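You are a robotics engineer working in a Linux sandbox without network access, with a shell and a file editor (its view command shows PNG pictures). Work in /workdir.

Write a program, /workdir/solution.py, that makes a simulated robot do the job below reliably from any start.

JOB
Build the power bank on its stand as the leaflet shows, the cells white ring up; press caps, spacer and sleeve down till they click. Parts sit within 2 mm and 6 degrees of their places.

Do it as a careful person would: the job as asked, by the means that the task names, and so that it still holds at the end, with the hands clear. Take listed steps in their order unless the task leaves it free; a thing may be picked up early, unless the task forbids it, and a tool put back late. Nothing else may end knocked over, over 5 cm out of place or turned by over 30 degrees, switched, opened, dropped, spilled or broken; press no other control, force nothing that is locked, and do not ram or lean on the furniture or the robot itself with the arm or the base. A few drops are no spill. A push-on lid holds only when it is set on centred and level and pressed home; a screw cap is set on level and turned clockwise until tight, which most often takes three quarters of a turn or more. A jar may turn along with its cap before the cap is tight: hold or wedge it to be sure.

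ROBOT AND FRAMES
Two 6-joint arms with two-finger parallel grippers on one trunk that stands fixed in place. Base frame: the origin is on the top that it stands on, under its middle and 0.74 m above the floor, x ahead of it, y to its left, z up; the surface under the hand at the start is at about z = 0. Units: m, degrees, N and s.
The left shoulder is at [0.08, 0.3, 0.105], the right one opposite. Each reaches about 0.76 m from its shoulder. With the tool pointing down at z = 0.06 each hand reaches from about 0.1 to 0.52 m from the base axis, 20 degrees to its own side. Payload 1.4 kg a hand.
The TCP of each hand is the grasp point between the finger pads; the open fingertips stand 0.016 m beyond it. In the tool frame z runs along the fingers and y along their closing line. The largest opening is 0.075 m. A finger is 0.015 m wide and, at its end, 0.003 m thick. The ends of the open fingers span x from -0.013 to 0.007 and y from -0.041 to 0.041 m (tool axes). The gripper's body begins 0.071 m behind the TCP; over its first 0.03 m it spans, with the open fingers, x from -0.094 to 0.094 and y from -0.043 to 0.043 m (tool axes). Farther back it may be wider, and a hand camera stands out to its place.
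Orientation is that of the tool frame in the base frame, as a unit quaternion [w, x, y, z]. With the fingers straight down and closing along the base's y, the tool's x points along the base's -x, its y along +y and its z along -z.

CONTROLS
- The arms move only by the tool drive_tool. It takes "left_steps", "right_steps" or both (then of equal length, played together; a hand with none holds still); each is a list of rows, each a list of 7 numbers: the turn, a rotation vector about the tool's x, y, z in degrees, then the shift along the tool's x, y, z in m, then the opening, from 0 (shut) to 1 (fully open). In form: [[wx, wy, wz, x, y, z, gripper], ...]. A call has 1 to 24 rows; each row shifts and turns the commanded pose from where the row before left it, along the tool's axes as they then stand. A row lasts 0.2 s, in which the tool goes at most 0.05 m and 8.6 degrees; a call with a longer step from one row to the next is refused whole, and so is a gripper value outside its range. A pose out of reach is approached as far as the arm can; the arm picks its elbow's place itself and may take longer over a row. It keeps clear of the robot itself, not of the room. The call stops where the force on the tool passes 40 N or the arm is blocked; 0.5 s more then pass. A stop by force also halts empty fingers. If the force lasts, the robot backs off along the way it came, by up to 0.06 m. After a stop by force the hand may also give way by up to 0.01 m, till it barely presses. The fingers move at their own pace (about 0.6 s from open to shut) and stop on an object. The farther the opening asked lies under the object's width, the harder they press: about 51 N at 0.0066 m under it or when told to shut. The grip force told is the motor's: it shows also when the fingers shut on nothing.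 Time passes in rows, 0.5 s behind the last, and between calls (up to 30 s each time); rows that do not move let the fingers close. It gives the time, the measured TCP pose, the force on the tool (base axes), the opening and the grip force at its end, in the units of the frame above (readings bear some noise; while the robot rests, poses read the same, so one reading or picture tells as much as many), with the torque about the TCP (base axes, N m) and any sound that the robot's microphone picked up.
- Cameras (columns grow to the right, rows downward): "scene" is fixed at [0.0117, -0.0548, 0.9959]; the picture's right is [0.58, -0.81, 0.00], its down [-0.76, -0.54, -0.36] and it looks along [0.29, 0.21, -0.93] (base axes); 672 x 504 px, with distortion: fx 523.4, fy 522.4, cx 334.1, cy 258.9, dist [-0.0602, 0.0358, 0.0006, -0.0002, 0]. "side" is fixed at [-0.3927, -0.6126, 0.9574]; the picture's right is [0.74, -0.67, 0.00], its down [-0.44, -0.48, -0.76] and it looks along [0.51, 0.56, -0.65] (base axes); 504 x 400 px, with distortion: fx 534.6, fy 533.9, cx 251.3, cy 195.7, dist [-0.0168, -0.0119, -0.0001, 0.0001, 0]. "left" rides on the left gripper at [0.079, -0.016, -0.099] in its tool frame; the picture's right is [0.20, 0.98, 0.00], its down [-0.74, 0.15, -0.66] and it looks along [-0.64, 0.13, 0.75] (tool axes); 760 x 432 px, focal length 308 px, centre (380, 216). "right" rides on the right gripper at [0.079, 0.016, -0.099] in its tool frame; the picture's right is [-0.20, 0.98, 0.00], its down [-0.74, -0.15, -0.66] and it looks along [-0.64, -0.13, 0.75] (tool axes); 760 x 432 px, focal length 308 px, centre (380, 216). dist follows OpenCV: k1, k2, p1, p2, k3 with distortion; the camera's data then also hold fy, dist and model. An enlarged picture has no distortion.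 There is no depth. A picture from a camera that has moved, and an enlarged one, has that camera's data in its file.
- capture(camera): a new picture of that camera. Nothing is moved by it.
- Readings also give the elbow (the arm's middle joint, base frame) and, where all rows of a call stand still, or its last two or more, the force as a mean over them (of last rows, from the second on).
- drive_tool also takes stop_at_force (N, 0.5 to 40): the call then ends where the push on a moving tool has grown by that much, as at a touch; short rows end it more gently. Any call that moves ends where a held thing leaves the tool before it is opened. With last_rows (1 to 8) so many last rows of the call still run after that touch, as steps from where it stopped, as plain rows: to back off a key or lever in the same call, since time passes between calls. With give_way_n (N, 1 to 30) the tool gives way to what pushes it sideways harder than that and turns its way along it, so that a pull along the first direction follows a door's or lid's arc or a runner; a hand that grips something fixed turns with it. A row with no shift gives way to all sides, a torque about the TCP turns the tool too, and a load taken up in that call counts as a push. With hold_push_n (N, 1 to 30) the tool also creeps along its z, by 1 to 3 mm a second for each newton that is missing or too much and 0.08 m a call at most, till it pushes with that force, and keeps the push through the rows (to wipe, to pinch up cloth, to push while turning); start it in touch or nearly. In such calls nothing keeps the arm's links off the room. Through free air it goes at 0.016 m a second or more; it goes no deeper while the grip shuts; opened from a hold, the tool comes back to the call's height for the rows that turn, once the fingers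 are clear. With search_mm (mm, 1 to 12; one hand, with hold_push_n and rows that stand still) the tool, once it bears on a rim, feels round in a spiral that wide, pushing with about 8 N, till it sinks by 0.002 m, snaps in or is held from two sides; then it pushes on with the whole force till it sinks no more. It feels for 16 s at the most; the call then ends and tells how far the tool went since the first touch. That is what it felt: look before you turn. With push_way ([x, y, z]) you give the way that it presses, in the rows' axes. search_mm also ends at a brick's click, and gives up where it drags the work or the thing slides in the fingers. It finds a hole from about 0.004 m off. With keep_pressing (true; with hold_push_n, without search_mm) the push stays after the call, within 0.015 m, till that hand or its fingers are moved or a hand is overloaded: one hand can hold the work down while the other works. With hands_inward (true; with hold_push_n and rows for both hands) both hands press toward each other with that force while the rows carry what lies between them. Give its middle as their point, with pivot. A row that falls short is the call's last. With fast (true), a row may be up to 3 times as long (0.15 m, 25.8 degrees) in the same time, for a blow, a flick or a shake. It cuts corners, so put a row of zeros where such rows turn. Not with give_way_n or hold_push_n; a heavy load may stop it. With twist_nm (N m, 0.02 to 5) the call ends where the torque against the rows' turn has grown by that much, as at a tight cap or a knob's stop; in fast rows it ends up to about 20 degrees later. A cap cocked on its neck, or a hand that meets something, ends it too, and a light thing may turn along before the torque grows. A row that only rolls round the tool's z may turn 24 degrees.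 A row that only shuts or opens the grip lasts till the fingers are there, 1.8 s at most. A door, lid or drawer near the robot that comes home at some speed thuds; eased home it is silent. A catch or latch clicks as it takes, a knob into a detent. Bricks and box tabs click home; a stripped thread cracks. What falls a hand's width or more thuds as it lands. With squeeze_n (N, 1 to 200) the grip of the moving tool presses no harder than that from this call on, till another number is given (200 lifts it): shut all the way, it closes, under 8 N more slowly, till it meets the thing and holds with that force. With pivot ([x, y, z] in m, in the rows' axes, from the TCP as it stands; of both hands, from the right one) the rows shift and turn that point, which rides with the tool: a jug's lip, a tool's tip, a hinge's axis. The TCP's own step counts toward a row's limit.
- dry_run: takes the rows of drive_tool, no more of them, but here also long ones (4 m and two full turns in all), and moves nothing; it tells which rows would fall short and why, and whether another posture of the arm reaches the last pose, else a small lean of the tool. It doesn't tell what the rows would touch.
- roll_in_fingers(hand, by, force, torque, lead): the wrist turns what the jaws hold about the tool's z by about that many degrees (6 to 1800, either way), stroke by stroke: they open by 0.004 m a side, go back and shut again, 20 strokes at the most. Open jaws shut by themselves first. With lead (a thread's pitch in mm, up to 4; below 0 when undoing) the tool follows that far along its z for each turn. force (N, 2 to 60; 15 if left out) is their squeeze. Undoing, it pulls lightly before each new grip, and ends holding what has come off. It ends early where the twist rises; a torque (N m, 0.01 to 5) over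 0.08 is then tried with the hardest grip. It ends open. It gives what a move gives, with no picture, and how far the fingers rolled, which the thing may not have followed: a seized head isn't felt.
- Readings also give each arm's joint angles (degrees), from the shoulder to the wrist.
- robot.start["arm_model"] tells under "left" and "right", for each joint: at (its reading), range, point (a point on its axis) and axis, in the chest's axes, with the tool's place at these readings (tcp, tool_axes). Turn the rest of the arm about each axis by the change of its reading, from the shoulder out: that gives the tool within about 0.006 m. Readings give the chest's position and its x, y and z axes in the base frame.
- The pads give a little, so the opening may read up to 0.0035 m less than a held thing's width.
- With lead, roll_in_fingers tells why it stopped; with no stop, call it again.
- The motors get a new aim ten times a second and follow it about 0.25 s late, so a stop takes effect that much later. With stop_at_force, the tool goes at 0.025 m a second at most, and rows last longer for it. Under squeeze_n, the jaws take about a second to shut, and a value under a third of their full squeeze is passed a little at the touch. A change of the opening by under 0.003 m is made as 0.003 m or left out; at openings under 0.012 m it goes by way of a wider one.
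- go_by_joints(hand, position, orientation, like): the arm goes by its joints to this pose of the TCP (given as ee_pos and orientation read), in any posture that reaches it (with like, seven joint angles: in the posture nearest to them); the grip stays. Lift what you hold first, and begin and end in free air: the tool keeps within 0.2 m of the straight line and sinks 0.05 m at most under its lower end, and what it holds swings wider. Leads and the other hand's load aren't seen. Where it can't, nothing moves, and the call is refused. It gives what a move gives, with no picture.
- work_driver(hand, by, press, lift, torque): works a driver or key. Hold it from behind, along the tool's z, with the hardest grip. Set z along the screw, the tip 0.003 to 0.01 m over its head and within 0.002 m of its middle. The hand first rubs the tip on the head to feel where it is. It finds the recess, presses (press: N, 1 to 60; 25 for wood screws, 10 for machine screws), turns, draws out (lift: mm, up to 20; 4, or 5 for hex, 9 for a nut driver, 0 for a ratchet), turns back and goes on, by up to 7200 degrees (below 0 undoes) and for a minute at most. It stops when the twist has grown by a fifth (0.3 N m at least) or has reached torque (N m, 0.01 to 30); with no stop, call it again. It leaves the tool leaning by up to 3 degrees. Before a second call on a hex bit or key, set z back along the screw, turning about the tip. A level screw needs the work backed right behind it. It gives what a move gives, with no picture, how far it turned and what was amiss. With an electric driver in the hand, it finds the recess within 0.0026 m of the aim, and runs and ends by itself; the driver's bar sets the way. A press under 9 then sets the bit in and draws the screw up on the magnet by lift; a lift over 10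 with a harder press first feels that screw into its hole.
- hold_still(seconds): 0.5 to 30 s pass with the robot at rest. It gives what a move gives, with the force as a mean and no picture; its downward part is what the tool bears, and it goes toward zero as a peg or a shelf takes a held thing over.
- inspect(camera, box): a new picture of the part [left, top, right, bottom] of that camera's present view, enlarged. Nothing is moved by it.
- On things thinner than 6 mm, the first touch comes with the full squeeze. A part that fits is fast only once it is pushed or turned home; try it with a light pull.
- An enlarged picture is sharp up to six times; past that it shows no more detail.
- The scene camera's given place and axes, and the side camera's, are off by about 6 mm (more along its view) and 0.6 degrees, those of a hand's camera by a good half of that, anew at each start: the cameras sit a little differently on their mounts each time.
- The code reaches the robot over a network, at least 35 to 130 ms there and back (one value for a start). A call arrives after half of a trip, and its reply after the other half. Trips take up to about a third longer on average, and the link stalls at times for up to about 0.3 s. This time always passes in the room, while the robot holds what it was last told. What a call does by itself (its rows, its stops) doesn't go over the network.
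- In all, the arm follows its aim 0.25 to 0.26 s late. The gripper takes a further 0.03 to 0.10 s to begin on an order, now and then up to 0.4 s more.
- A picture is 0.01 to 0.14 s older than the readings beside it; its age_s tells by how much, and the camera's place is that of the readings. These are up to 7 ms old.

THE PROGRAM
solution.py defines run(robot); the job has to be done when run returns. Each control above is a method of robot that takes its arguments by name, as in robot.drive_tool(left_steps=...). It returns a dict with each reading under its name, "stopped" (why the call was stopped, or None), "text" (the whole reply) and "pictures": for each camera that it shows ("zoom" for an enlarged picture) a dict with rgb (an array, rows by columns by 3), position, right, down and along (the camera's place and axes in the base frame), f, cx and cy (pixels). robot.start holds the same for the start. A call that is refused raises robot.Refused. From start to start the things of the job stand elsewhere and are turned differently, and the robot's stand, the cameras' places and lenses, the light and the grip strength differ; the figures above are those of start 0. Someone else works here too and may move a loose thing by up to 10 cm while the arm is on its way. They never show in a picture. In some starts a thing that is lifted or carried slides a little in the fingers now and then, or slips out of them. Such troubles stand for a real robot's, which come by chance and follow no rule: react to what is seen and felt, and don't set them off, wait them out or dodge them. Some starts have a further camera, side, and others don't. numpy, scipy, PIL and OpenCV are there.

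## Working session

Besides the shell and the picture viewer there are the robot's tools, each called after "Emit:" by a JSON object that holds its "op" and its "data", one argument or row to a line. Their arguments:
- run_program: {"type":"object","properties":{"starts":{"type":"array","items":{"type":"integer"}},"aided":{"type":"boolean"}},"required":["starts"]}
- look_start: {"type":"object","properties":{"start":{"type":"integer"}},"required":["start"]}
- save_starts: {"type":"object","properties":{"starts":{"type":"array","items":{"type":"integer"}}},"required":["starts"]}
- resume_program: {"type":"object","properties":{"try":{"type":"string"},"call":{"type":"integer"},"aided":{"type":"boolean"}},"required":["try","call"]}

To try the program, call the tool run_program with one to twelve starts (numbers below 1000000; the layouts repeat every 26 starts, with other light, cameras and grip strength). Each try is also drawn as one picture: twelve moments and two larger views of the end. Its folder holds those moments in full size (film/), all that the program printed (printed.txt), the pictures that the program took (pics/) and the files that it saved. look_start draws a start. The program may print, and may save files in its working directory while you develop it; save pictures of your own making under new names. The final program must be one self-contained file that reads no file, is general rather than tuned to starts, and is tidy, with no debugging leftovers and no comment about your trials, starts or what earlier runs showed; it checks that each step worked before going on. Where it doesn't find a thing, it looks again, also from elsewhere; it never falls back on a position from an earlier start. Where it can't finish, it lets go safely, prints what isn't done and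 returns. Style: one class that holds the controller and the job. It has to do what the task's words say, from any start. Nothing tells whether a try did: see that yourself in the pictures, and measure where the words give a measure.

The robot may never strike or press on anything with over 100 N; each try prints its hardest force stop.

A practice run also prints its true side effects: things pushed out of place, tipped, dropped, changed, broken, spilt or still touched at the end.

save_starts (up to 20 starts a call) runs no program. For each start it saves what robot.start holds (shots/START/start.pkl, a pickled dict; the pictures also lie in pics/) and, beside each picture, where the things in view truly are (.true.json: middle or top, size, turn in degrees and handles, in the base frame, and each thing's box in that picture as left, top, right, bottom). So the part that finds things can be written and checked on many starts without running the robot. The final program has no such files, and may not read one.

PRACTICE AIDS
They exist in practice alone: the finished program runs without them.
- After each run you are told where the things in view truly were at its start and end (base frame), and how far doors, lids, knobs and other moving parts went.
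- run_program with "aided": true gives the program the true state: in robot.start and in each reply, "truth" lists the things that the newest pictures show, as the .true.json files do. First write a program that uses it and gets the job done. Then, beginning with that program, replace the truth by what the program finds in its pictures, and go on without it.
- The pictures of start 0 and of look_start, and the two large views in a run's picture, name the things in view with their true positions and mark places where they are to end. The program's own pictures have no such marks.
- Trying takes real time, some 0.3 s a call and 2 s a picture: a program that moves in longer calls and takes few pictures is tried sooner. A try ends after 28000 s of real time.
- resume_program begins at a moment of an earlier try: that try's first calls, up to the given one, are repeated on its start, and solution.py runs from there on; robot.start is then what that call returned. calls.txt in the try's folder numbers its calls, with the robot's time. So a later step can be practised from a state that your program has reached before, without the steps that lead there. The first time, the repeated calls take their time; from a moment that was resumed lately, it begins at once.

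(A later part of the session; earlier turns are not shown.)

```bash
cd /workdir; cat src/h_plan.py src/c_shapes.py src/e_room.py
```

```text
    # ------------------------------------------------------------ choosing grips

    def strain(self, X, rise):
        """For each hand, how awkward it is to take the tool to the poses X, straight down from so much higher."""
        lowest = (X[..., 2, :3] @ HAND_CORNERS.T).min(-1) + X[..., 2, 3]
        shared = (np.arccos(np.clip(-X[..., 2, 2], -1, 1)) / (22 * DEG)) ** 2 + excess(0.012 - lowest, 0.002)
        costs = []
        for hand in self.hands:
            q = np.array([inverse(hand.base, shift(z=z) @ X) for z in (0, rise)]) - hand.error.sum(0)
            room, elbow = slack(q).min(0), np.nan_to_num(q[..., 2]).min(0)
            radius = np.linalg.norm(X[..., :2, 3] - hand.base[:2], axis=-1)
            costs.append(shared + 50 * (room < 2.5 * DEG) + excess(9 * DEG - room, 4 * DEG) + excess(-35 * DEG - elbow, 10 * DEG)
                         + excess(0.17 - radius, 0.015) + excess(radius - 0.33, 0.12))
            for Y in (Y for name, Y in self.failures if name == hand.name):
                costs[-1] += 4 * np.exp(-np.sum(((X - Y) / [0.3, 0.3, 0.3, 0.03]) ** 2, (-1, -2)))
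        return np.array(costs)

    def crowding(self, X, rise, costs, near, width):
        """The costs of the tool poses X, raised for the lack of room round the hand."""
        for hand, cost in zip(self.hands, costs):
            usable = cost < min(100, costs.min() + 40)
            if usable.any():
                q = np.stack([inverse(hand.base, shift(z=z) @ X[usable]) for z in (0, rise)]) - hand.error.sum(0)
                room = self.clearance(hand, q, near, width).min(0)
                cost[usable] += excess(0.004 - room, 0.004)
            cost[~usable] += 100
        return costs

    def seat_costs(self, thing):
        """The free seats, both ways round, and their costs by hand and grip. A row fills toward the camera."""
        part = thing.part
        filled = np.array([t.seat[0, 3] for t in self.built(part.kind)])
        free = np.array([seat for seat in part.seats if seat[0, 3] not in filled])
        seats = (free[:, None] @ FLIPS).reshape(-1, 4, 4)
        X = self.pose(self.stand) @ seats[:, None] @ part.grips
        costs = self.crowding(X, part.lead, self.strain(X, part.lead + 0.012), self.built() + [thing], part.width)
        for k, seat in enumerate(seats):
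            ahead = -seat[0, 0] * (filled - seat[0, 3]) > 0
            behind = -seat[0, 0] * (free[:, 0, 3] - seat[0, 3]) < 0
            costs[:, k] += (3 * ahead.any() + behind.sum()) * (part.kind == 'cell')
        return seats, costs

    def free_spots(self, thing, rests):
        """Poses for the thing on the bare table, the place that each belongs to, and a cost for its lack of room."""
        points = FEET[::5, ::5].reshape(-1, 3)
        points = points[(points[:, 0] > 0.1) & (points[:, 0] < 0.44) & (np.abs(points[:, 1] - 0.12) < 0.45)]
        places = np.array([shift(*point) @ rest for point in points for rest in rests])
        outline = load_balls(np.eye(4), thing.shape)[:, :3] @ np.swapaxes(places[:, :3, :3], 1, 2) + places[:, None, :3, 3]
        outline[..., 2] = 0.005
        room = room_distance(self.room(), outline)
        for X, radius, _ in FIXTURES:
            room = np.minimum(room, prism_distance(X, (radius, radius), 1, outline) - 0.02)
        for other in self.found():
            if other is not thing:
                margin = 0.01 * (other.shape.high[2] > 0.05 or other is self.stand)
                room = np.minimum(room, prism_distance(self.pose(other), other.shape.high, other.shape.high[2], outline) - margin)
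        bare = distance_transform_edt(~binary_opening(self.cards, np.ones((3, 3)))) * GRID
        room = np.minimum(room, room_distance(bare[..., None], outline)).min(1)
        poses = [(k, places[k] @ T) for k in np.flatnonzero(room > 0.012) for T in symmetries(thing.kind, places[k])]
        if not poses:
            raise Trouble(f'there is no room to set the {thing.kind} down')
        owners = np.array([k for k, _ in poses], int)
        return np.array([X for _, X in poses]), owners, excess(0.04 - room[owners], 0.012)

    def plan(self, thing):
        """The next leg of a thing's way: hand, turn of its axes, grip, and the seat or the spot where it ends."""
        part, turns = thing.part, symmetries(thing.kind, self.pose(thing))
        X = self.pose(thing) @ turns[:, None] @ part.grips
        near = [thing] + self.built() * (thing.parent is self.stand)
        picks = self.crowding(X, 0.025, self.strain(X, 0.025), near, part.width + 0.014)
        seats, sets = self.seat_costs(thing)
        direct = onward = sets.min(1)
        if (picks.min(1) + direct).min() > 8 and part.grips[:, 2, 3].max() > TIP + 2 * MM:
            spots, relays = self.relays(thing, part.grips, picks.min(1), direct)
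            onward = np.minimum(direct, relays.min(1))
        total = picks.min(1) + onward
        h, k = np.unravel_index(total.argmin(), total.shape)
        return Record(thing=thing, hand=self.hands[h], turn=turns[picks[h, :, k].argmin()], grip=part.grips[k], cost=total.min(),
                      seat=seats[sets[h, :, k].argmin()], spot=spots[relays[h, :, k].argmin()] if onward[h, k] < direct[h, k] else None)

    def relays(self, thing, grips, picks, direct):
        """Spots at which the thing may change hands or grips, up to twice, and the cost from there on by hand
        and grip. The room round the hand is only worked out for the places that would be chosen."""
        rests = [turn(EZ, a * DEG) for a in range(0, 180, 30)]
        if thing.kind == 'cell':
            rests = rests[:1] + [turn(EZ, a * DEG) @ lying(thing.shape) for a in range(0, 360, 30) if thing.pose[2, 2] < 0.7]
        spots, owners, tight = self.free_spots(thing, rests)
        X = spots[:, None] @ grips
        costs, checked = self.strain(X, 0.025), set()
        for _ in range(25):
            onward = direct
            for _ in range(2):
                resting = np.full(owners.max() + 1, np.inf)
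                np.minimum.at(resting, owners, (costs + onward[:, None]).min((0, 2)))
                relays = costs + (resting[owners] + tight + 6)[:, None]
                onward = np.minimum(direct, relays.min(1))
            place = owners[(relays + picks[:, None]).min((0, 2)).argmin()]
            if place in checked:
                break
            checked.add(place)
            here = owners == place
            costs[:, here] = self.crowding(X[here], 0.025, costs[:, here], [thing], thing.part.width + 0.014)
        return spots, relays

    def resting_spot(self, hand):
        """Where to stand the held thing so that it can be fetched again."""
        thing, h = hand.held, hand is self.hands[1]
        grips = np.vstack([thing.part.grips, [inv(thing.pose)]])
        picks, direct = np.full((2, 2, len(grips)), np.inf)
        picks[int(h), -1], direct[:, :-1] = 0, self.seat_costs(thing)[1].min(1)
        spots, relays = self.relays(thing, grips, picks, direct)
        return spots[relays[int(h), :, -1].argmin()]

    def hook_costs(self, sleeve, X):
        """By hand, dip and pinch, the cost of hooking the top end of the sleeve as it lies at pose X."""
        return self.crowding(X @ HOOKS, 0.03, self.strain(X @ HOOKS, 0.06) + HOOK_COSTS, [sleeve], 0.034)

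    def turning_spot(self, hand, hooks):
        """Where and by which of the hooks to lay the held sleeve down so that its other end can be hooked."""
        sleeve, h = hand.held, int(hand is self.hands[1])
        spots, _, tight = self.free_spots(sleeve, [turn(EZ, a * DEG) @ lying(sleeve.shape) for a in range(0, 360, 30)])
        there = (self.strain((spots @ END_FOR_END)[:, None] @ HOOKS[1], 0.06) + HOOK_COSTS[1]).min((0, 2))
        here = self.strain(spots[:, None] @ hooks, 0.06) + HOOK_COSTS.min(1)
        options = []
        for k in np.argsort(here[h].min(1) + there + tight)[:16]:
            costs = self.crowding(spots[k] @ hooks, 0.03, here[:, k], [sleeve], 0.034)[h]
            options.append((costs.min() + self.hook_costs(sleeve, spots[k] @ END_FOR_END).min() + tight[k], k, costs.argmin()))
        cost, k, dip = min(options)
        self.note('turning', spots[k][:3, 3], cost / 1000)
        return spots[k], dip, cost



# ---------------------------------------------------------------- the parts

def model(bodies, loops=()):
    """A thing as convex bodies and level loops on the first of them. Each comes with the colour
    weights under which its inside is brighter than its surroundings (None: its outline is unused)."""
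    corners = np.vstack([points for points, _ in bodies])
    return Record(bodies=bodies, loops=loops, bounds=[planes(points) for points, _ in bodies],
                  corners=corners[ConvexHull(corners).vertices], low=corners.min(0), high=corners.max(0))


def jaws(width):
    """Both fingers in the tool's axes."""
    tip = [(5.8, 0, 16), (-4.6, 0, 16), (7, 1.7, 15.4), (6.8, 2.73, 15), (-4.6, 2, 15.4),
           (5, 0, -3), (-21.3, 0, -3), (6.8, 5.9, -3), (-19, 4, -3)]
    root = [(7.5, 0, -2), (-21, 0, -2), (7.5, 6.5, -2), (-21, 6.5, -2), (-55, 0, -32),
            (7.5, 0, -57), (-95, 0, -45), (-95, 30, -45), (7.5, 31, -45), (7.5, 31, -57)]
    return model([((np.array(points) * MM + EY * (width / 2 + 0.18 * MM)) * [1, side, 1], weights)
                  for points, weights in ((tip, DARK), (root, None)) for side in (1, -1)])


DARK, LIGHT = (-0.25, -0.45, -0.3), (0.7, -0.1, 0.4)
ROW = np.arange(-2, 3) * 21.0
PINS, PORTS = (-47.0, 47.0), (-26.0, 26.0)
MODELS = {
    'stand': model([(slab(150.1, 80.1, 5.4, 13.4, 13.8), (-0.1, -0.9, 1))],
                   [(rounded(121, 37.4, 16.4, 17), (0.5, 0.5, 0)), (rounded(114.8, 30.8, 13.1, 16.5), (-0.5, -0.5, 0))]),
    'foot cap': model([(np.vstack([slab(113.4, 29.4, 12.6, 0, 4.5, 0.6), slab(109.6, 26, 11, 5, 9.8, 0.3)]),
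                        (-0.4, -0.4, -0.2))]),
    'plate': model([(slab(105.2, 21.4, 8.8, 0, 1.2), (1, -0.6, -0.4))] +
                   [(np.vstack([disc(5.8, 1.2, x), disc(5.2, 3, x)]), (-0.9, 0.1, 0.8)) for x in ROW]),
    'spacer': model([(slab(106.2, 22.2, 8.9, 0, 22, 0.25, steps=3), LIGHT)],
                    [(disc(9.8, 22, x, steps=12, phase=0.5), DARK) for x in ROW]),
    'cell': model([(np.vstack([disc(8.7, 0), disc(9.2, 0.5), disc(9.2, 63.4), disc(8.9, 63.8)]), (0.5, -1, 0.6)),
                   (np.vstack([disc(4.1, 64), disc(4.1, 65)]), None)], [(disc(7.33, 64.2), (0, 1, 0))]),
    'bridge': model([(slab(109.6, 25.4, 10.7, 0, 10.3, 1), (1, -1, 0))],
                    [(rounded(6.2, 12.2, 1, 10.4, x), (0, 0.5, 0.5)) for x in ROW]),
    'board': model([(slab(101.8, 18.5, 5.8, 0, 1.6), (-1, 0.7, -0.2))] +
                   [(slab(14.2, 6.6, 0.3, 1.6, 10.2, 0, x, steps=1), (1, -0.8, 0)) for x in PORTS],
                   [(disc(1.85, 1.6, x), (1, -0.6, 0)) for x in PINS]),
    'sleeve': model([(slab(113.4, 29.4, 12.6, 0, 86), (-0.4, -0.6, 1))], [(rounded(111, 27, 11.4, 86), DARK)]),
    'top cap': model([(slab(113.4, 29.4, 12.6, 3.2, 7, 0.45), LIGHT), (slab(109.6, 26, 11, 0, 3.2), None)],
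                     [(rounded(15.4, 7.4, 0.1, 7, x, steps=1), DARK) for x in PORTS] + [(disc(4.5, 7.5), DARK)]),
    'dust cap': model([(slab(20, 12, 2.6, 5, 9, 0.4), (1, -0.4, -0.6)), (slab(13.7, 6, 0.5, 0, 5), (1, -0.4, -0.6))]),
}


# ---------------------------------------------------------------- the room

GRID = 6 * MM
LEVELS = np.arange(0, 0.34, 0.01)
COLUMNS = np.stack(np.meshgrid(*(np.arange(a, b, GRID) for a, b in BENCH.T), indexing='ij'), -1)
FEET = np.dstack([COLUMNS, np.zeros(COLUMNS.shape[:2])])
FIXTURES = [(shift(), 0.05, 0.03), (shift(), 0.025, 1.0)] + [(frame(p=base), 0.08, 0.145) for base in BASES.values()]
ROUGH_HAND = np.array([(0, 0, -10, 45, 0), (-15, 0, -60, 55, 0), (-65, 0, -60, 55, 0), (65, 0, -95, 35, 0),
                       (-44, 0, -125, 35, 0), (-44, 0, -185, 42, 0)]) * MM
HAND_CORNERS = np.array([(x, y, z) for x, w, z in ((97, 25, -88), (-95, 45, -45), (7, 45, -55), (-80, 20, -200))
                         for y in (-w, w)]) * MM


def free_heights(view, eye, ground):
    """For each column of the bench, the lowest level through which the view sees bare ground."""
    to_camera = inv(eye)
    feet = apply(to_camera, FEET).astype(np.float32)
    heights = np.full(COLUMNS.shape[:2], np.inf)
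    for z in LEVELS[LEVELS < eye[2, 3] - 0.03][::-1]:
        heights[lookup(view, ground, feet + (z * to_camera[:3, 2]).astype(np.float32))] = z
    return heights


def distance_field(heights):
    """Distances to whatever stands on the bench. What no view looks through is taken to lean back
    like the leaflets; a row in which no table shows is a wall."""
    heights = heights.copy()
    x, y = COLUMNS[..., 0], COLUMNS[..., 1]
    bare = heights == 0
    far_edge = np.where(bare, x, -np.inf).max(0)
    behind = np.maximum(x - np.maximum(grey_opening(far_edge, 25), 0.42), 0)
    heights = np.minimum(heights, np.maximum(0.03 + 2.2 * behind, np.where(x < 0.4, 0.06, 0.13 * (x < far_edge))))
    heights[(x < 0) | (np.min([np.hypot(*(COLUMNS - X[:2, 3]).T).T for X, _, _ in FIXTURES], 0) < 0.1)] = 0
    heights[y > y[:, bare.sum(0) > 10].max() + GRID] = np.inf
    across = np.stack([cv2.distanceTransform((heights <= z).astype(np.uint8), cv2.DIST_L2, 5) for z in LEVELS], -1)
    across = np.minimum(across, 100) * GRID
    return np.stack([np.hypot(across, np.maximum(z - LEVELS - 0.005, 0)).min(-1) for z in LEVELS], -1) - np.maximum(
        heights[..., None].clip(0, 1) - LEVELS, 0) / 3


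def room_distance(field, points):
    where = np.concatenate([(points[..., :2] - BENCH[0]) / GRID, points[..., 2:] / LEVELS[1]], -1)
    return map_coordinates(field, np.moveaxis(where, -1, 0), order=1, mode='nearest')


def prism_distance(X, half, height, points):
    """Signed distance of points from an upright prism with round ends that stands at pose X."""
    p = apply(inv(X), points)
    radius = min(half[1], 0.013) if half[0] > half[1] else half[1]
    a, b = np.abs(p[..., 0]) - half[0] + radius, np.abs(p[..., 1]) - half[1] + radius
    side = np.hypot(np.maximum(a, 0), np.maximum(b, 0)) + np.minimum(np.maximum(a, b), 0) - radius
    up = np.abs(p[..., 2] - height / 2) - height / 2
    return np.hypot(np.maximum(side, 0), np.maximum(up, 0)) + np.minimum(np.maximum(side, up), 0)


def hand_balls(width):
    """Balls (x, y, z, radius, room to spare) that cover the gripper, in the tool's axes."""
    finger = [(x, y, z, r, spare) for xs, y, z, r, spare in (
        ((-3, 4), 1.4, 14.5, 1.5, 0), ((-11, -3, 5), 2, 6, 2, 0), ((-18, -7, 4), 3, -3, 3, 0),
        ((-29, -14, 1), 6, -16, 6, 1), ((-45, -24, -3), 11, -32, 11, 3), ((-80, -45, -8), 14, -50, 14, 4)) for x in xs]
    finger = np.array(finger) * MM + [0, width / 2, 0, 0, 0]
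    body = [(x, y, -64, 18, 5) for x in (-77, -44, -11) for y in (-27, 0, 27)]
    body += [(79, -12, -99, 20, 5), (79, 12, -99, 20, 5), (50, 0, -90, 16, 5), (20, 0, -85, 16, 5),
             (-44, 0, -100, 30, 6), (-44, 0, -135, 30, 6), (-44, 0, -166, 36, 8), (-44, 0, -200, 36, 8)]
    return np.vstack([finger, finger * [1, -1, 1, 1, 1], np.array(body) * MM])


def load_balls(X, shape):
    """Balls on the surface of a held thing."""
    counts = np.ceil((shape.high - shape.low) / 0.028).astype(int) + 1
    r = 2 * MM
    points = list(itertools.product(*(np.linspace(a + r, b - r, n) for a, b, n in zip(shape.low, shape.high, counts))))
    return np.c_[apply(X, points), np.full(len(points), r), np.zeros(len(points))]


def arm_balls(base, q, carried):
    """Centres, radii and wanted spare room of the balls on the arm and of those that its tool carries."""
    X, joints = chain(base, q)
    mix = np.array([[0.45, 0.55, 0, 0], [0, 1, 0, 0], [0, 0.75, 0.25, 0], [0, 0.5, 0.5, 0], [0, 0.25, 0.75, 0], [0, 0, 1, 0]])
    centres = carried[:, :3] @ np.swapaxes(X[..., :3, :3], -1, -2) + X[..., None, :3, 3]
    return (np.concatenate([centres, mix @ joints], -2), np.r_[carried[:, 3], 0.04, 0.05, 0.04, 0.04, 0.04, 0.045],
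            np.r_[carried[:, 4], np.full(len(mix), 0.01)])
```

```bash
cd /workdir; cat solution.py; cat dev/dbg.py; cat dev/lg.sh; for s in 4 1 9 17; do echo "=== $s"; grep -v "^adopt\|^observe" runs/034_start$s/log.txt | cut -c1-220 | tail -32; done
```

```text
import sys; sys.path.insert(0,'/workdir/dev')
from dbg import *
def run(robot):
    b=Dev(robot); b.survey(); b.snap('survey')
    t=b.found('sleeve')[0]
    try:
        for k in range(2):
            if b.pose(t)[2,2]<.7: b.stand_up(t); b.snap('up%d'%k)
    except Trouble as e: print(e)
from lib import *
import lib,os
U=np.array([MM]*3+[DEG]*3)
class Counter:
    def __init__(s,robot,n=0): s._r=robot; s.n=n; s.start=robot.start; s.Refused=robot.Refused; s.last=robot.start; s.truth={}
    def __getattr__(s,k):
        f=getattr(s._r,k)
        def g(**kw):
            s.n+=1; r=f(**kw)
            if r.get('truth'): s.seen=r['truth']
            if 'text' in r and k not in('inspect','capture'):
                t=[l for l in r['text'].split('\n') if not l.startswith(('left_','right_','chest','clock','truth','stops so far')) and 'allow a turn' not in l]
                if any(t): LOG('   TEXT',' | '.join(t)[:300])
            return r
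        return g
_log=[None]
def LOG(*a):
    if _log[0] is None: _log[0]=open('log.txt','w')
    print(*a,file=_log[0],flush=True)
def f2(a,n=2): return '['+' '.join(f'{x:.{n}f}' for x in np.ravel(a))+']'
class Dev(PowerBankBuilder):
    keep=True
    def __init__(s,robot):
        super().__init__(Counter(robot)); s.obs=[]
    def note(s,what,*a):
        n=s.robot.n
        if what in('observe','fingers','adopt'):
            view,thing,Z,fit,good=a
            LOG(n,what,thing.kind,getattr(view.camera,'name','kept'),'f%d'%view.f,'OK' if good else 'NO',*(['None'] if fit is None else ['m%.2f s%.2f'%(fit.match,fit.share),f2(offset(Z,fit.pose)/U,1)]))
            if s.keep and view.image.shape[0]<1000:
                if not hasattr(view,'id'):
                    view.id=len(glob.glob('view*.jpg')); cv2.imwrite('view%03d.jpg'%view.id,np.clip(view.image[...,::-1]*.8,0,255).astype(np.uint8),[1,96])
                with open('obs.pkl','ab') as f: pickle.dump(dict(n=n,id=view.id,f=view.f,centre=view.centre,kind=thing.kind,Z=Z,fit=fit,good=good,held=any(thing.parent is h for h in s.hands),built=getattr(thing,'seat',None) is not None,
                    blockers=[(Y,next((k for k in MODELS if MODELS[k] is m),None) or m.bodies[0][0][0,1]*2-.00036,g) for Y,m,g in (s.blockers(view,thing,Z) if what!='fingers' else [])]),f)
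        elif what=='route': LOG(n,'route',a[0].name,'%.1f'%(a[1]*1e3),f2(np.array(a[2])[:,:3]/DEG,0))
        elif what=='plan':
            l=a[0]; LOG(n,'PLAN',l.thing.kind,f2(s.pose(l.thing)[:3,3]*1e3,0),l.hand.name,'lean %.0f z %.0f cost %.1f'%(np.arctan2(l.grip[0,2],-l.grip[2,2])/DEG,l.grip[2,3]*1e3,l.cost),'seat %.0f/%d'%(l.seat[0,3]*1e3,l.seat[0,0]) if l.spot is None else 'spot '+f2(l.spot[:3,3]*1e3,0))
        elif what=='misfit': LOG(n,what,a[0].kind,f2(a[1]/U,1),'F',f2([s.push(h) for h in s.hands if h.held],1))
        elif what=='done': s.tell(a[0].kind); s.snap('%s%d'%(a[0].kind.replace(' ',''),len(s.built(a[0].kind))))
        else: LOG(n,what,*[x.kind if hasattr(x,'kind') else f2(x/U) if np.shape(x)==(6,) else f2(x*1e3,0) if np.shape(x)==(3,) else '%.2f'%(x*1e3) if isinstance(x,float) else x for x in a])
    def follow(s,hand,goals,scatter=2.,**o):
        r0=hand.read
        try: super().follow(hand,goals,scatter,**o)
        finally: LOG(s.robot.n,'   mv',hand.name[0],len(goals),'t%.0f'%s.reading['clock'],'d',f2((goals[-1]-r0)/DEG,1),'miss',f2((hand.read-goals[-1])/DEG),'F',f2(s.reading[hand.name+'_contact_force'],1))
    def send(s,hand,aims,**o):
        r0,a0=hand.read,hand.aim
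        try: super().send(hand,aims,**o)
        finally:
            if s.keep:
                with open('moves.pkl','ab') as f: pickle.dump(dict(n=s.robot.n,hand=hand.name,r0=r0,a0=a0,aims=np.array(aims),r1=hand.read,held=hand.held and hand.held.kind,F=s.reading[hand.name+'_contact_force'],T=s.reading[hand.name+'_torque'],who=[sys._getframe(k).f_code.co_name for k in (1,2,3,4)],stop=s.reading['stopped'],sag=hand.sag,fr=hand.friction,t=s.reading['clock']),f)
    def search(s,views):
        if not isinstance(s.robot,Record):
            s.views=[Record(**{**{k:x for k,x in v.__dict__.items() if k not in('tints','coarse')},'image':cv2.imencode('.jpg',np.clip(v.image*.8,0,255).astype(np.uint8),[1,97,cv2.IMWRITE_JPEG_SAMPLING_FACTOR,cv2.IMWRITE_JPEG_SAMPLING_FACTOR_444])[1]}) for v in views]
            s.snap('search%d'%s.robot.n); s.views=None
        return super().search(views)
    def tell(s,*kinds):
        T=getattr(s.robot,'seen',None)
        if not T: return
        st=[t for t in T if 'stand' in t['name']]
        if st: s.tstand=st[0]
        S=inv(flat(*s.tstand['centre'][:2],0,s.tstand['yaw']*DEG))
        for t in T:
            c=apply(S,t['centre'])
            if KIND.get(t['name']) in kinds and np.linalg.norm(c[:2])<.07: LOG('   TRUE',KIND[t['name']],f2(c*1e3,1),t['foot_top_z'],'yaw',(t['yaw']-s.tstand['yaw']+90)%180-90,'tilt',t.get('tilt'))
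    def snap(s,tag):
        r=s.robot; s.robot=None; s.n=r.n; fl=s.field; s.field=None; rd=s.reading; s.reading={k:v for k,v in rd.items() if k!='pictures'}
        pickle.dump(s.__dict__,open(f'state_{tag}.pkl','wb')); s.robot=r; s.field=fl; s.reading=rd; LOG('SNAP',tag,r.n)
    @classmethod
    def load(c,robot,path):
        s=c.__new__(c); s.__dict__=pickle.load(open(path,'rb')); s.robot=Counter(robot,s.n) if robot else Record(n=0)
        for t in s.things:
            t.shape=MODELS[t.kind]; t.part=PARTS[t.kind]
            if not hasattr(t,'seat'): t.seat=np.eye(4) if t.kind=='stand' else None if not t.built else min((x@F for x in t.part.seats for F in FLIPS),key=lambda X:np.abs(X-t.pose).sum())
        s.__dict__.setdefault('clicks',0); s.__dict__.setdefault('failures',[]); s.__dict__.setdefault('attempt',None); s.__dict__.setdefault('cards',np.zeros(COLUMNS.shape[:2],bool))
        for t in s.things: t.__dict__.setdefault('fallen',False)
        for h in s.hands:
            h.__dict__.setdefault('anchored',True)
            if not hasattr(h,'lag_cov'): h.lag_cov=np.tile(np.diag([0.3 * DEG, 0.15 * DEG]) ** 2, (6, 1, 1))
        for v in getattr(s,'views',None) or []: v.image=cv2.imdecode(v.image,1).astype(np.float32)/.8
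        if not robot: s.keep=False
        elif 'left_joint angles' in robot.start:
            old=s.reading; s.reading=robot.start
            d=max(np.abs(s.joints(h.name)-h.read).max()/DEG+100*abs(s.width(h)-old[h.name+'_width'])*5 for h in s.hands); LOG('LOAD diff %.2f'%d)
            assert d<2,'replay diverged %.1f'%d
            s.take_reading(robot.start)
        else: s.reading=dict(s.reading)
        return s
#!/bin/bash
# lg.sh run [from] [to] : condensed log
awk -v a=${2:-0} -v b=${3:-99999} '{if($1+0>0)n=$1} n>=a&&n<=b' runs/$1*/log.txt | grep -vE " (kept|scene) f|TEXT stops so far: [0-9]*, the hardest at [0-9]* N$" | grep -vE "${X:-   mv|allow a|route|observe|lowered|adopt|fingers}" | cut -c1-${W:-130}
=== 4
36 observe cell kept f307 OK m0.92 s1.00 [-2.1 0.9 3.2 -0.3 0.1 -0.3]
36 observe cell scene f1923 OK m0.95 s1.00 [0.2 -0.4 0.2 0.0 -0.0 0.0]
36 observe cell kept f307 NO None
36 observe cell kept f307 OK m0.93 s1.00 [1.2 -3.8 1.0 0.3 0.1 -0.3]
36 adopt cell kept f307 OK m1.00 s0.76 [0.0 0.0 0.0 0.0 0.0 0.0]
36 observe cell scene f1923 OK m0.89 s1.00 [-0.6 -0.3 0.2 -0.1 0.0 0.0]
36 observe cell kept f307 OK m0.96 s1.00 [0.3 0.3 -0.1 0.1 -0.0 0.0]
36 observe cell scene f1923 NO m0.00 s1.00 [0.0 0.0 0.0 0.0 0.0 0.0]
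SNAP survey 36
36 route left 0.0 [-45 -8 12 60 -8 13 60 -8 13]
37    mv l 23 t32 d [105.3 0.1 0.8 0.0 0.3 -0.3] miss [0.00 0.48 1.56 -0.04 0.50 -0.00] F [0.2 -1.6 -0.6]
37 route right 0.0 [45 -9 14 -60 -8 13 -60 -8 13]
38    mv r 23 t37 d [-105.2 0.9 -1.2 0.1 -0.4 0.5] miss [-0.00 1.08 -0.14 0.66 -1.00 0.60] F [0.0 2.1 -1.6]
39 observe sleeve scene f3371 OK m0.99 s1.00 [0.5 1.5 -0.8 0.2 -0.0 -0.2]
39 label -48.86
39 HOOK 0 0 1 26 11.65 446.10
39 route left 0.0 [60 -8 14 -62 44 -25 -62 44 -25]
41    mv l 32 t45 d [-121.6 51.5 -39.1 -17.4 47.6 29.7] miss [0.24 0.07 -0.77 0.04 -0.74 -0.12] F [-1.6 2.8 -0.9]
42 observe sleeve left f307 OK m0.83 s0.81 [2.4 4.6 0.2 0.3 -0.4 0.5]
43    mv l 6 t46 d [-0.4 0.5 7.9 -8.8 0.8 0.6] miss [0.14 0.30 -1.66 0.88 -0.01 -0.11] F [0.7 -0.5 0.8]
44 observe sleeve left f516 OK m0.94 s0.71 [-0.7 0.7 0.2 -0.2 0.1 0.0]
45    mv l 13 t50 d [-0.1 -0.4 1.7 -0.7 -0.1 0.1] miss [-0.12 -0.53 -0.15 -0.61 0.67 0.25] F [-1.0 0.3 2.9]
46    mv l 13 t53 d [0.1 0.6 0.1 0.6 -0.7 -0.2] miss [-0.11 -0.36 -0.44 0.12 0.78 -0.05] F [-0.3 0.0 5.0]
47    mv l 13 t56 d [0.1 0.4 0.4 -0.1 -0.8 0.1] miss [0.09 -0.07 -0.74 -0.28 1.28 0.25] F [0.1 -0.9 6.2]
48    mv l 14 t60 d [2.3 3.4 0.2 -5.0 -1.6 3.2] miss [-0.44 -1.32 -0.88 1.21 2.72 0.68] F [-4.8 2.8 7.6]
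48 hooked [2.90 15.93 -12.83 -2.80 0.36 0.24]
49 width sleeve 0.00
50    mv l 17 t66 d [0.0 -2.6 -11.7 14.3 -0.0 0.0] miss [0.10 1.47 0.20 0.33 -0.80 0.10] F [0.2 -0.8 -1.1]
51 width sleeve 0.00
52 observe sleeve left f307 NO m0.13 s0.70 [0.7 0.3 -0.7 4.7 7.0 0.3]
52 observe sleeve left f307 NO m0.18 s0.70 [-1.0 0.0 -2.8 3.3 8.0 1.3]
53 LOST sleeve [471 23 31]
=== 1
36 adopt cell scene f1581 OK m0.98 s1.00 [0.0 0.0 0.0 0.0 0.0 0.0]
36 observe cell kept f307 OK m0.73 s0.38 [0.6 0.3 0.0 0.1 0.2 -0.1]
36 observe cell kept f307 OK m0.93 s1.00 [0.2 0.0 0.1 -0.1 0.1 0.0]
36 observe cell kept f307 OK m0.79 s1.00 [0.3 -0.0 0.3 0.1 0.0 0.0]
36 observe cell scene f1581 OK m0.82 s1.00 [-0.2 -0.1 0.1 -0.2 -0.0 -0.0]
36 adopt cell scene f1581 OK m0.96 s1.00 [0.0 0.0 0.0 0.0 0.0 0.0]
36 observe cell kept f307 NO None
36 observe cell kept f307 OK m0.87 s1.00 [0.5 -0.1 -0.1 0.1 -0.1 -0.0]
36 observe cell scene f1581 OK m0.70 s1.00 [-0.2 0.0 -0.0 -0.2 0.0 -0.0]
36 adopt cell scene f1581 OK m0.88 s1.00 [0.0 0.0 0.0 0.0 0.0 0.0]
36 observe cell kept f307 NO m0.46 s1.00 [0.2 -0.8 -0.2 0.1 0.0 0.1]
36 observe cell kept f307 NO None
36 observe cell kept f307 OK m0.85 s1.00 [0.2 0.2 -0.1 0.0 -0.2 -0.0]
36 observe cell scene f1581 NO m0.00 s1.00 [0.0 0.0 0.0 0.0 0.0 0.0]
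SNAP survey 36
36 route left 0.0 [-45 -8 13 30 -8 13 30 -8 13]
37    mv l 17 t32 d [75.1 0.1 -0.2 0.1 0.3 -1.1] miss [0.20 0.88 0.06 0.16 1.10 -0.80] F [-0.8 -1.1 -1.6]
37 route right 0.0 [45 -8 13 -60 -8 13 -60 -8 13]
38    mv r 23 t37 d [-105.1 0.2 -0.2 0.0 -0.5 0.4] miss [-0.10 0.58 -0.14 0.06 -0.60 0.70] F [-1.0 1.5 -1.1]
39 observe sleeve scene f2241 OK m0.99 s1.00 [-0.1 0.5 -0.2 -0.1 0.0 0.2]
39 label 42.53
39 HOOK 0 1 2 26 16.46 19.89
39 route right 0.0 [-60 -8 12 3 -1 33 3 -1 33]
40    mv r 18 t41 d [63.4 6.6 20.2 -4.8 35.3 -12.5] miss [-0.04 0.78 0.28 -0.14 -0.45 0.05] F [0.1 0.1 0.5]
41 observe sleeve right f307 OK m1.00 s0.85 [-3.0 -0.2 -0.3 0.0 -0.1 -0.2]
42    mv r 6 t43 d [0.1 2.2 6.5 -9.5 0.5 0.1] miss [0.13 -0.19 -0.05 0.22 -0.27 0.18] F [0.0 -0.6 0.7]
43 observe sleeve right f483 OK m0.83 s0.89 [0.3 -0.0 0.3 0.0 -0.1 0.0]
44    mv r 13 t46 d [4.3 2.6 4.1 -9.6 1.6 5.0] miss [0.09 0.03 -0.07 -0.19 -0.14 0.06] F [-0.6 -0.3 0.3]
44 hooked [-0.95 -0.29 0.12 0.18 -0.14 -0.15]
45 width sleeve 23.10
   TEXT stopped in row 6 (right hand): the held thing left the tool; the commanded pose is now the measured one
46    mv r 19 t50 d [-0.0 -7.8 -12.1 19.9 0.0 -0.0] miss [0.00 5.99 10.25 -16.63 0.80 -0.10] F [0.4 1.0 -2.5]
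=== 9
36 observe cell kept f307 OK m0.98 s1.00 [0.9 -0.5 0.8 0.2 0.2 0.1]
36 observe cell scene f1480 NO m0.00 s1.00 [0.0 0.0 0.0 0.0 -0.0 0.0]
36 adopt cell scene f1480 OK m0.96 s1.00 [0.0 0.0 0.0 0.0 0.0 0.0]
36 observe cell kept f307 OK m0.82 s1.00 [0.4 -0.3 -0.8 0.2 0.0 -0.1]
36 observe cell kept f307 OK m0.97 s1.00 [0.0 -0.0 -0.1 -0.1 -0.0 0.0]
36 observe cell kept f307 NO None
36 observe cell scene f1480 OK m0.91 s1.00 [-0.1 0.1 -0.0 -0.2 0.0 -0.0]
36 adopt cell scene f1480 OK m0.96 s1.00 [0.0 0.0 0.0 0.0 0.0 0.0]
36 observe cell kept f307 OK m1.00 s1.00 [-0.5 -0.1 -0.0 -0.2 -0.2 -0.0]
36 observe cell kept f307 NO None
36 observe cell kept f307 OK m0.98 s1.00 [0.4 -0.5 0.2 0.2 -0.0 -0.0]
36 observe cell scene f1480 NO m0.02 s1.00 [0.0 0.1 -0.0 -0.1 0.0 0.0]
36 adopt cell scene f1480 OK m0.90 s1.00 [0.0 0.0 0.0 0.0 0.0 0.0]
36 observe cell scene f1480 OK m0.90 s1.00 [0.1 -0.1 0.1 -0.2 -0.1 0.0]
36 observe cell kept f307 OK m0.97 s1.00 [-0.1 -0.4 0.8 -0.0 0.3 0.0]
36 observe cell kept f307 OK m0.95 s1.00 [-0.2 0.6 0.5 0.2 0.3 -0.0]
SNAP survey 36
36 route left 0.0 [-45 -8 12 30 -8 13 30 -8 13]
37    mv l 16 t31 d [75.3 0.0 0.3 0.0 0.0 0.8] miss [0.10 0.18 0.56 -0.14 0.60 0.90] F [0.2 -0.8 1.0]
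37 route right 0.0 [45 -8 12 -60 -8 13 -60 -8 13]
38    mv r 23 t36 d [-105.3 0.1 0.6 0.2 -0.1 0.5] miss [-0.40 0.68 0.96 0.36 -1.10 0.40] F [-0.3 0.7 -0.2]
39 observe sleeve scene f2570 OK m1.00 s1.00 [0.2 0.8 -0.3 -0.1 -0.1 -0.0]
39 label 39.96
39 HOOK 1 1 1 5 23.83 271.88
39 route right 0.0 [-60 -7 14 64 29 -10 64 30 -4]
41    mv r 36 t45 d [124.1 38.0 -17.9 -43.2 -37.9 -41.4] miss [0.34 0.22 0.20 0.85 0.32 0.50] F [0.2 0.5 1.2]
42 observe sleeve right f307 OK m0.87 s0.71 [-0.5 6.8 -2.8 0.6 0.0 -0.3]
43    mv r 5 t47 d [-0.5 1.4 5.8 -9.7 -0.3 -1.2] miss [0.03 -0.26 -0.14 0.13 0.25 -0.18] F [-0.8 0.7 1.0]
44 observe sleeve right f523 NO m0.42 s0.71 [0.6 1.1 -3.6 -0.1 -0.3 -0.2]
45    mv r 14 t50 d [-2.6 4.2 -0.3 -5.3 0.9 -2.7] miss [-0.02 -0.41 0.28 -0.92 -0.29 -0.42] F [-0.9 -1.7 0.2]
45 hooked [-1.04 -3.79 -1.27 0.79 -0.43 0.23]
   TEXT stopped in row 1 (right hand): the held thing left the tool; the commanded pose is now the measured one
=== 17
36 observe cell kept f307 OK m0.76 s0.45 [0.0 -0.1 0.2 -0.0 0.0 0.0]
36 observe cell kept f307 NO None
36 adopt cell scene f1455 OK m0.95 s1.00 [0.0 0.0 0.0 0.0 0.0 0.0]
36 observe cell scene f1455 OK m0.93 s1.00 [-0.0 -0.1 0.1 -0.0 -0.0 0.0]
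36 observe cell kept f307 OK m0.98 s1.00 [0.2 -0.2 0.1 -0.2 0.2 0.0]
36 observe cell kept f307 NO m0.10 s0.63 [-0.8 0.4 1.5 -0.1 0.1 0.0]
36 adopt cell scene f1455 OK m0.93 s1.00 [0.0 0.0 0.0 0.0 0.0 0.0]
36 observe cell kept f307 NO m0.00 s1.00 [0.0 -0.0 0.0 -0.0 -0.0 -0.0]
36 observe cell kept f307 NO None
36 observe cell kept f307 NO m0.21 s1.00 [-2.7 0.3 0.6 0.1 -0.3 -0.2]
36 observe cell scene f1455 NO m0.14 s1.00 [-0.1 -0.3 0.1 -0.0 0.0 0.0]
36 adopt cell scene f1455 OK m0.89 s1.00 [0.0 0.0 0.0 0.0 0.0 0.0]
36 observe cell kept f307 NO None
36 observe cell scene f1455 OK m0.85 s1.00 [0.1 0.0 0.1 -0.0 -0.1 0.0]
36 observe cell kept f307 OK m0.94 s0.94 [0.0 -0.1 -0.5 0.0 -0.0 -0.0]
36 observe cell kept f307 NO None
36 adopt cell scene f1455 OK m0.87 s1.00 [0.0 0.0 0.0 0.0 0.0 0.0]
36 observe cell kept f307 NO m0.37 s1.00 [-5.2 -6.5 4.4 0.6 -0.0 0.7]
36 observe cell scene f1455 NO m0.13 s1.00 [-0.0 -0.1 0.0 0.0 -0.1 0.0]
36 observe cell kept f307 NO None
36 observe cell kept f307 NO m0.04 s1.00 [-0.3 0.4 -1.3 0.3 -0.2 -0.1]
SNAP survey 36
36 route left 0.0 [-45 -8 13 0 -8 13 0 -8 13]
37    mv l 11 t33 d [45.0 0.3 -0.1 -0.1 0.6 -0.4] miss [-0.10 0.78 -0.34 -0.34 0.20 -0.80] F [1.2 -0.4 0.5]
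37 route right 0.0 [45 -8 12 -60 -8 13 -60 -8 13]
38    mv r 22 t38 d [-105.1 -0.3 0.6 -0.3 -0.5 -0.3] miss [0.40 -0.12 -0.04 -0.54 -0.50 -0.50] F [0.6 -1.1 1.5]
39 observe sleeve scene f2289 OK m1.00 s1.00 [0.2 -0.1 0.1 0.0 -0.0 -0.0]
39 label -43.27
39 HOOK 0 1 1 3 19.57 444.96
39 route right 0.0 [-60 -8 13 56 18 10 56 20 15]
41    mv r 34 t46 d [115.6 27.8 2.3 -48.0 -41.1 -36.2] miss [0.22 -0.12 0.11 0.91 0.48 0.29] F [-0.1 0.2 -0.1]
42 observe sleeve right f307 NO m0.52 s0.83 [-3.0 2.4 11.5 -0.9 0.1 0.2]
```

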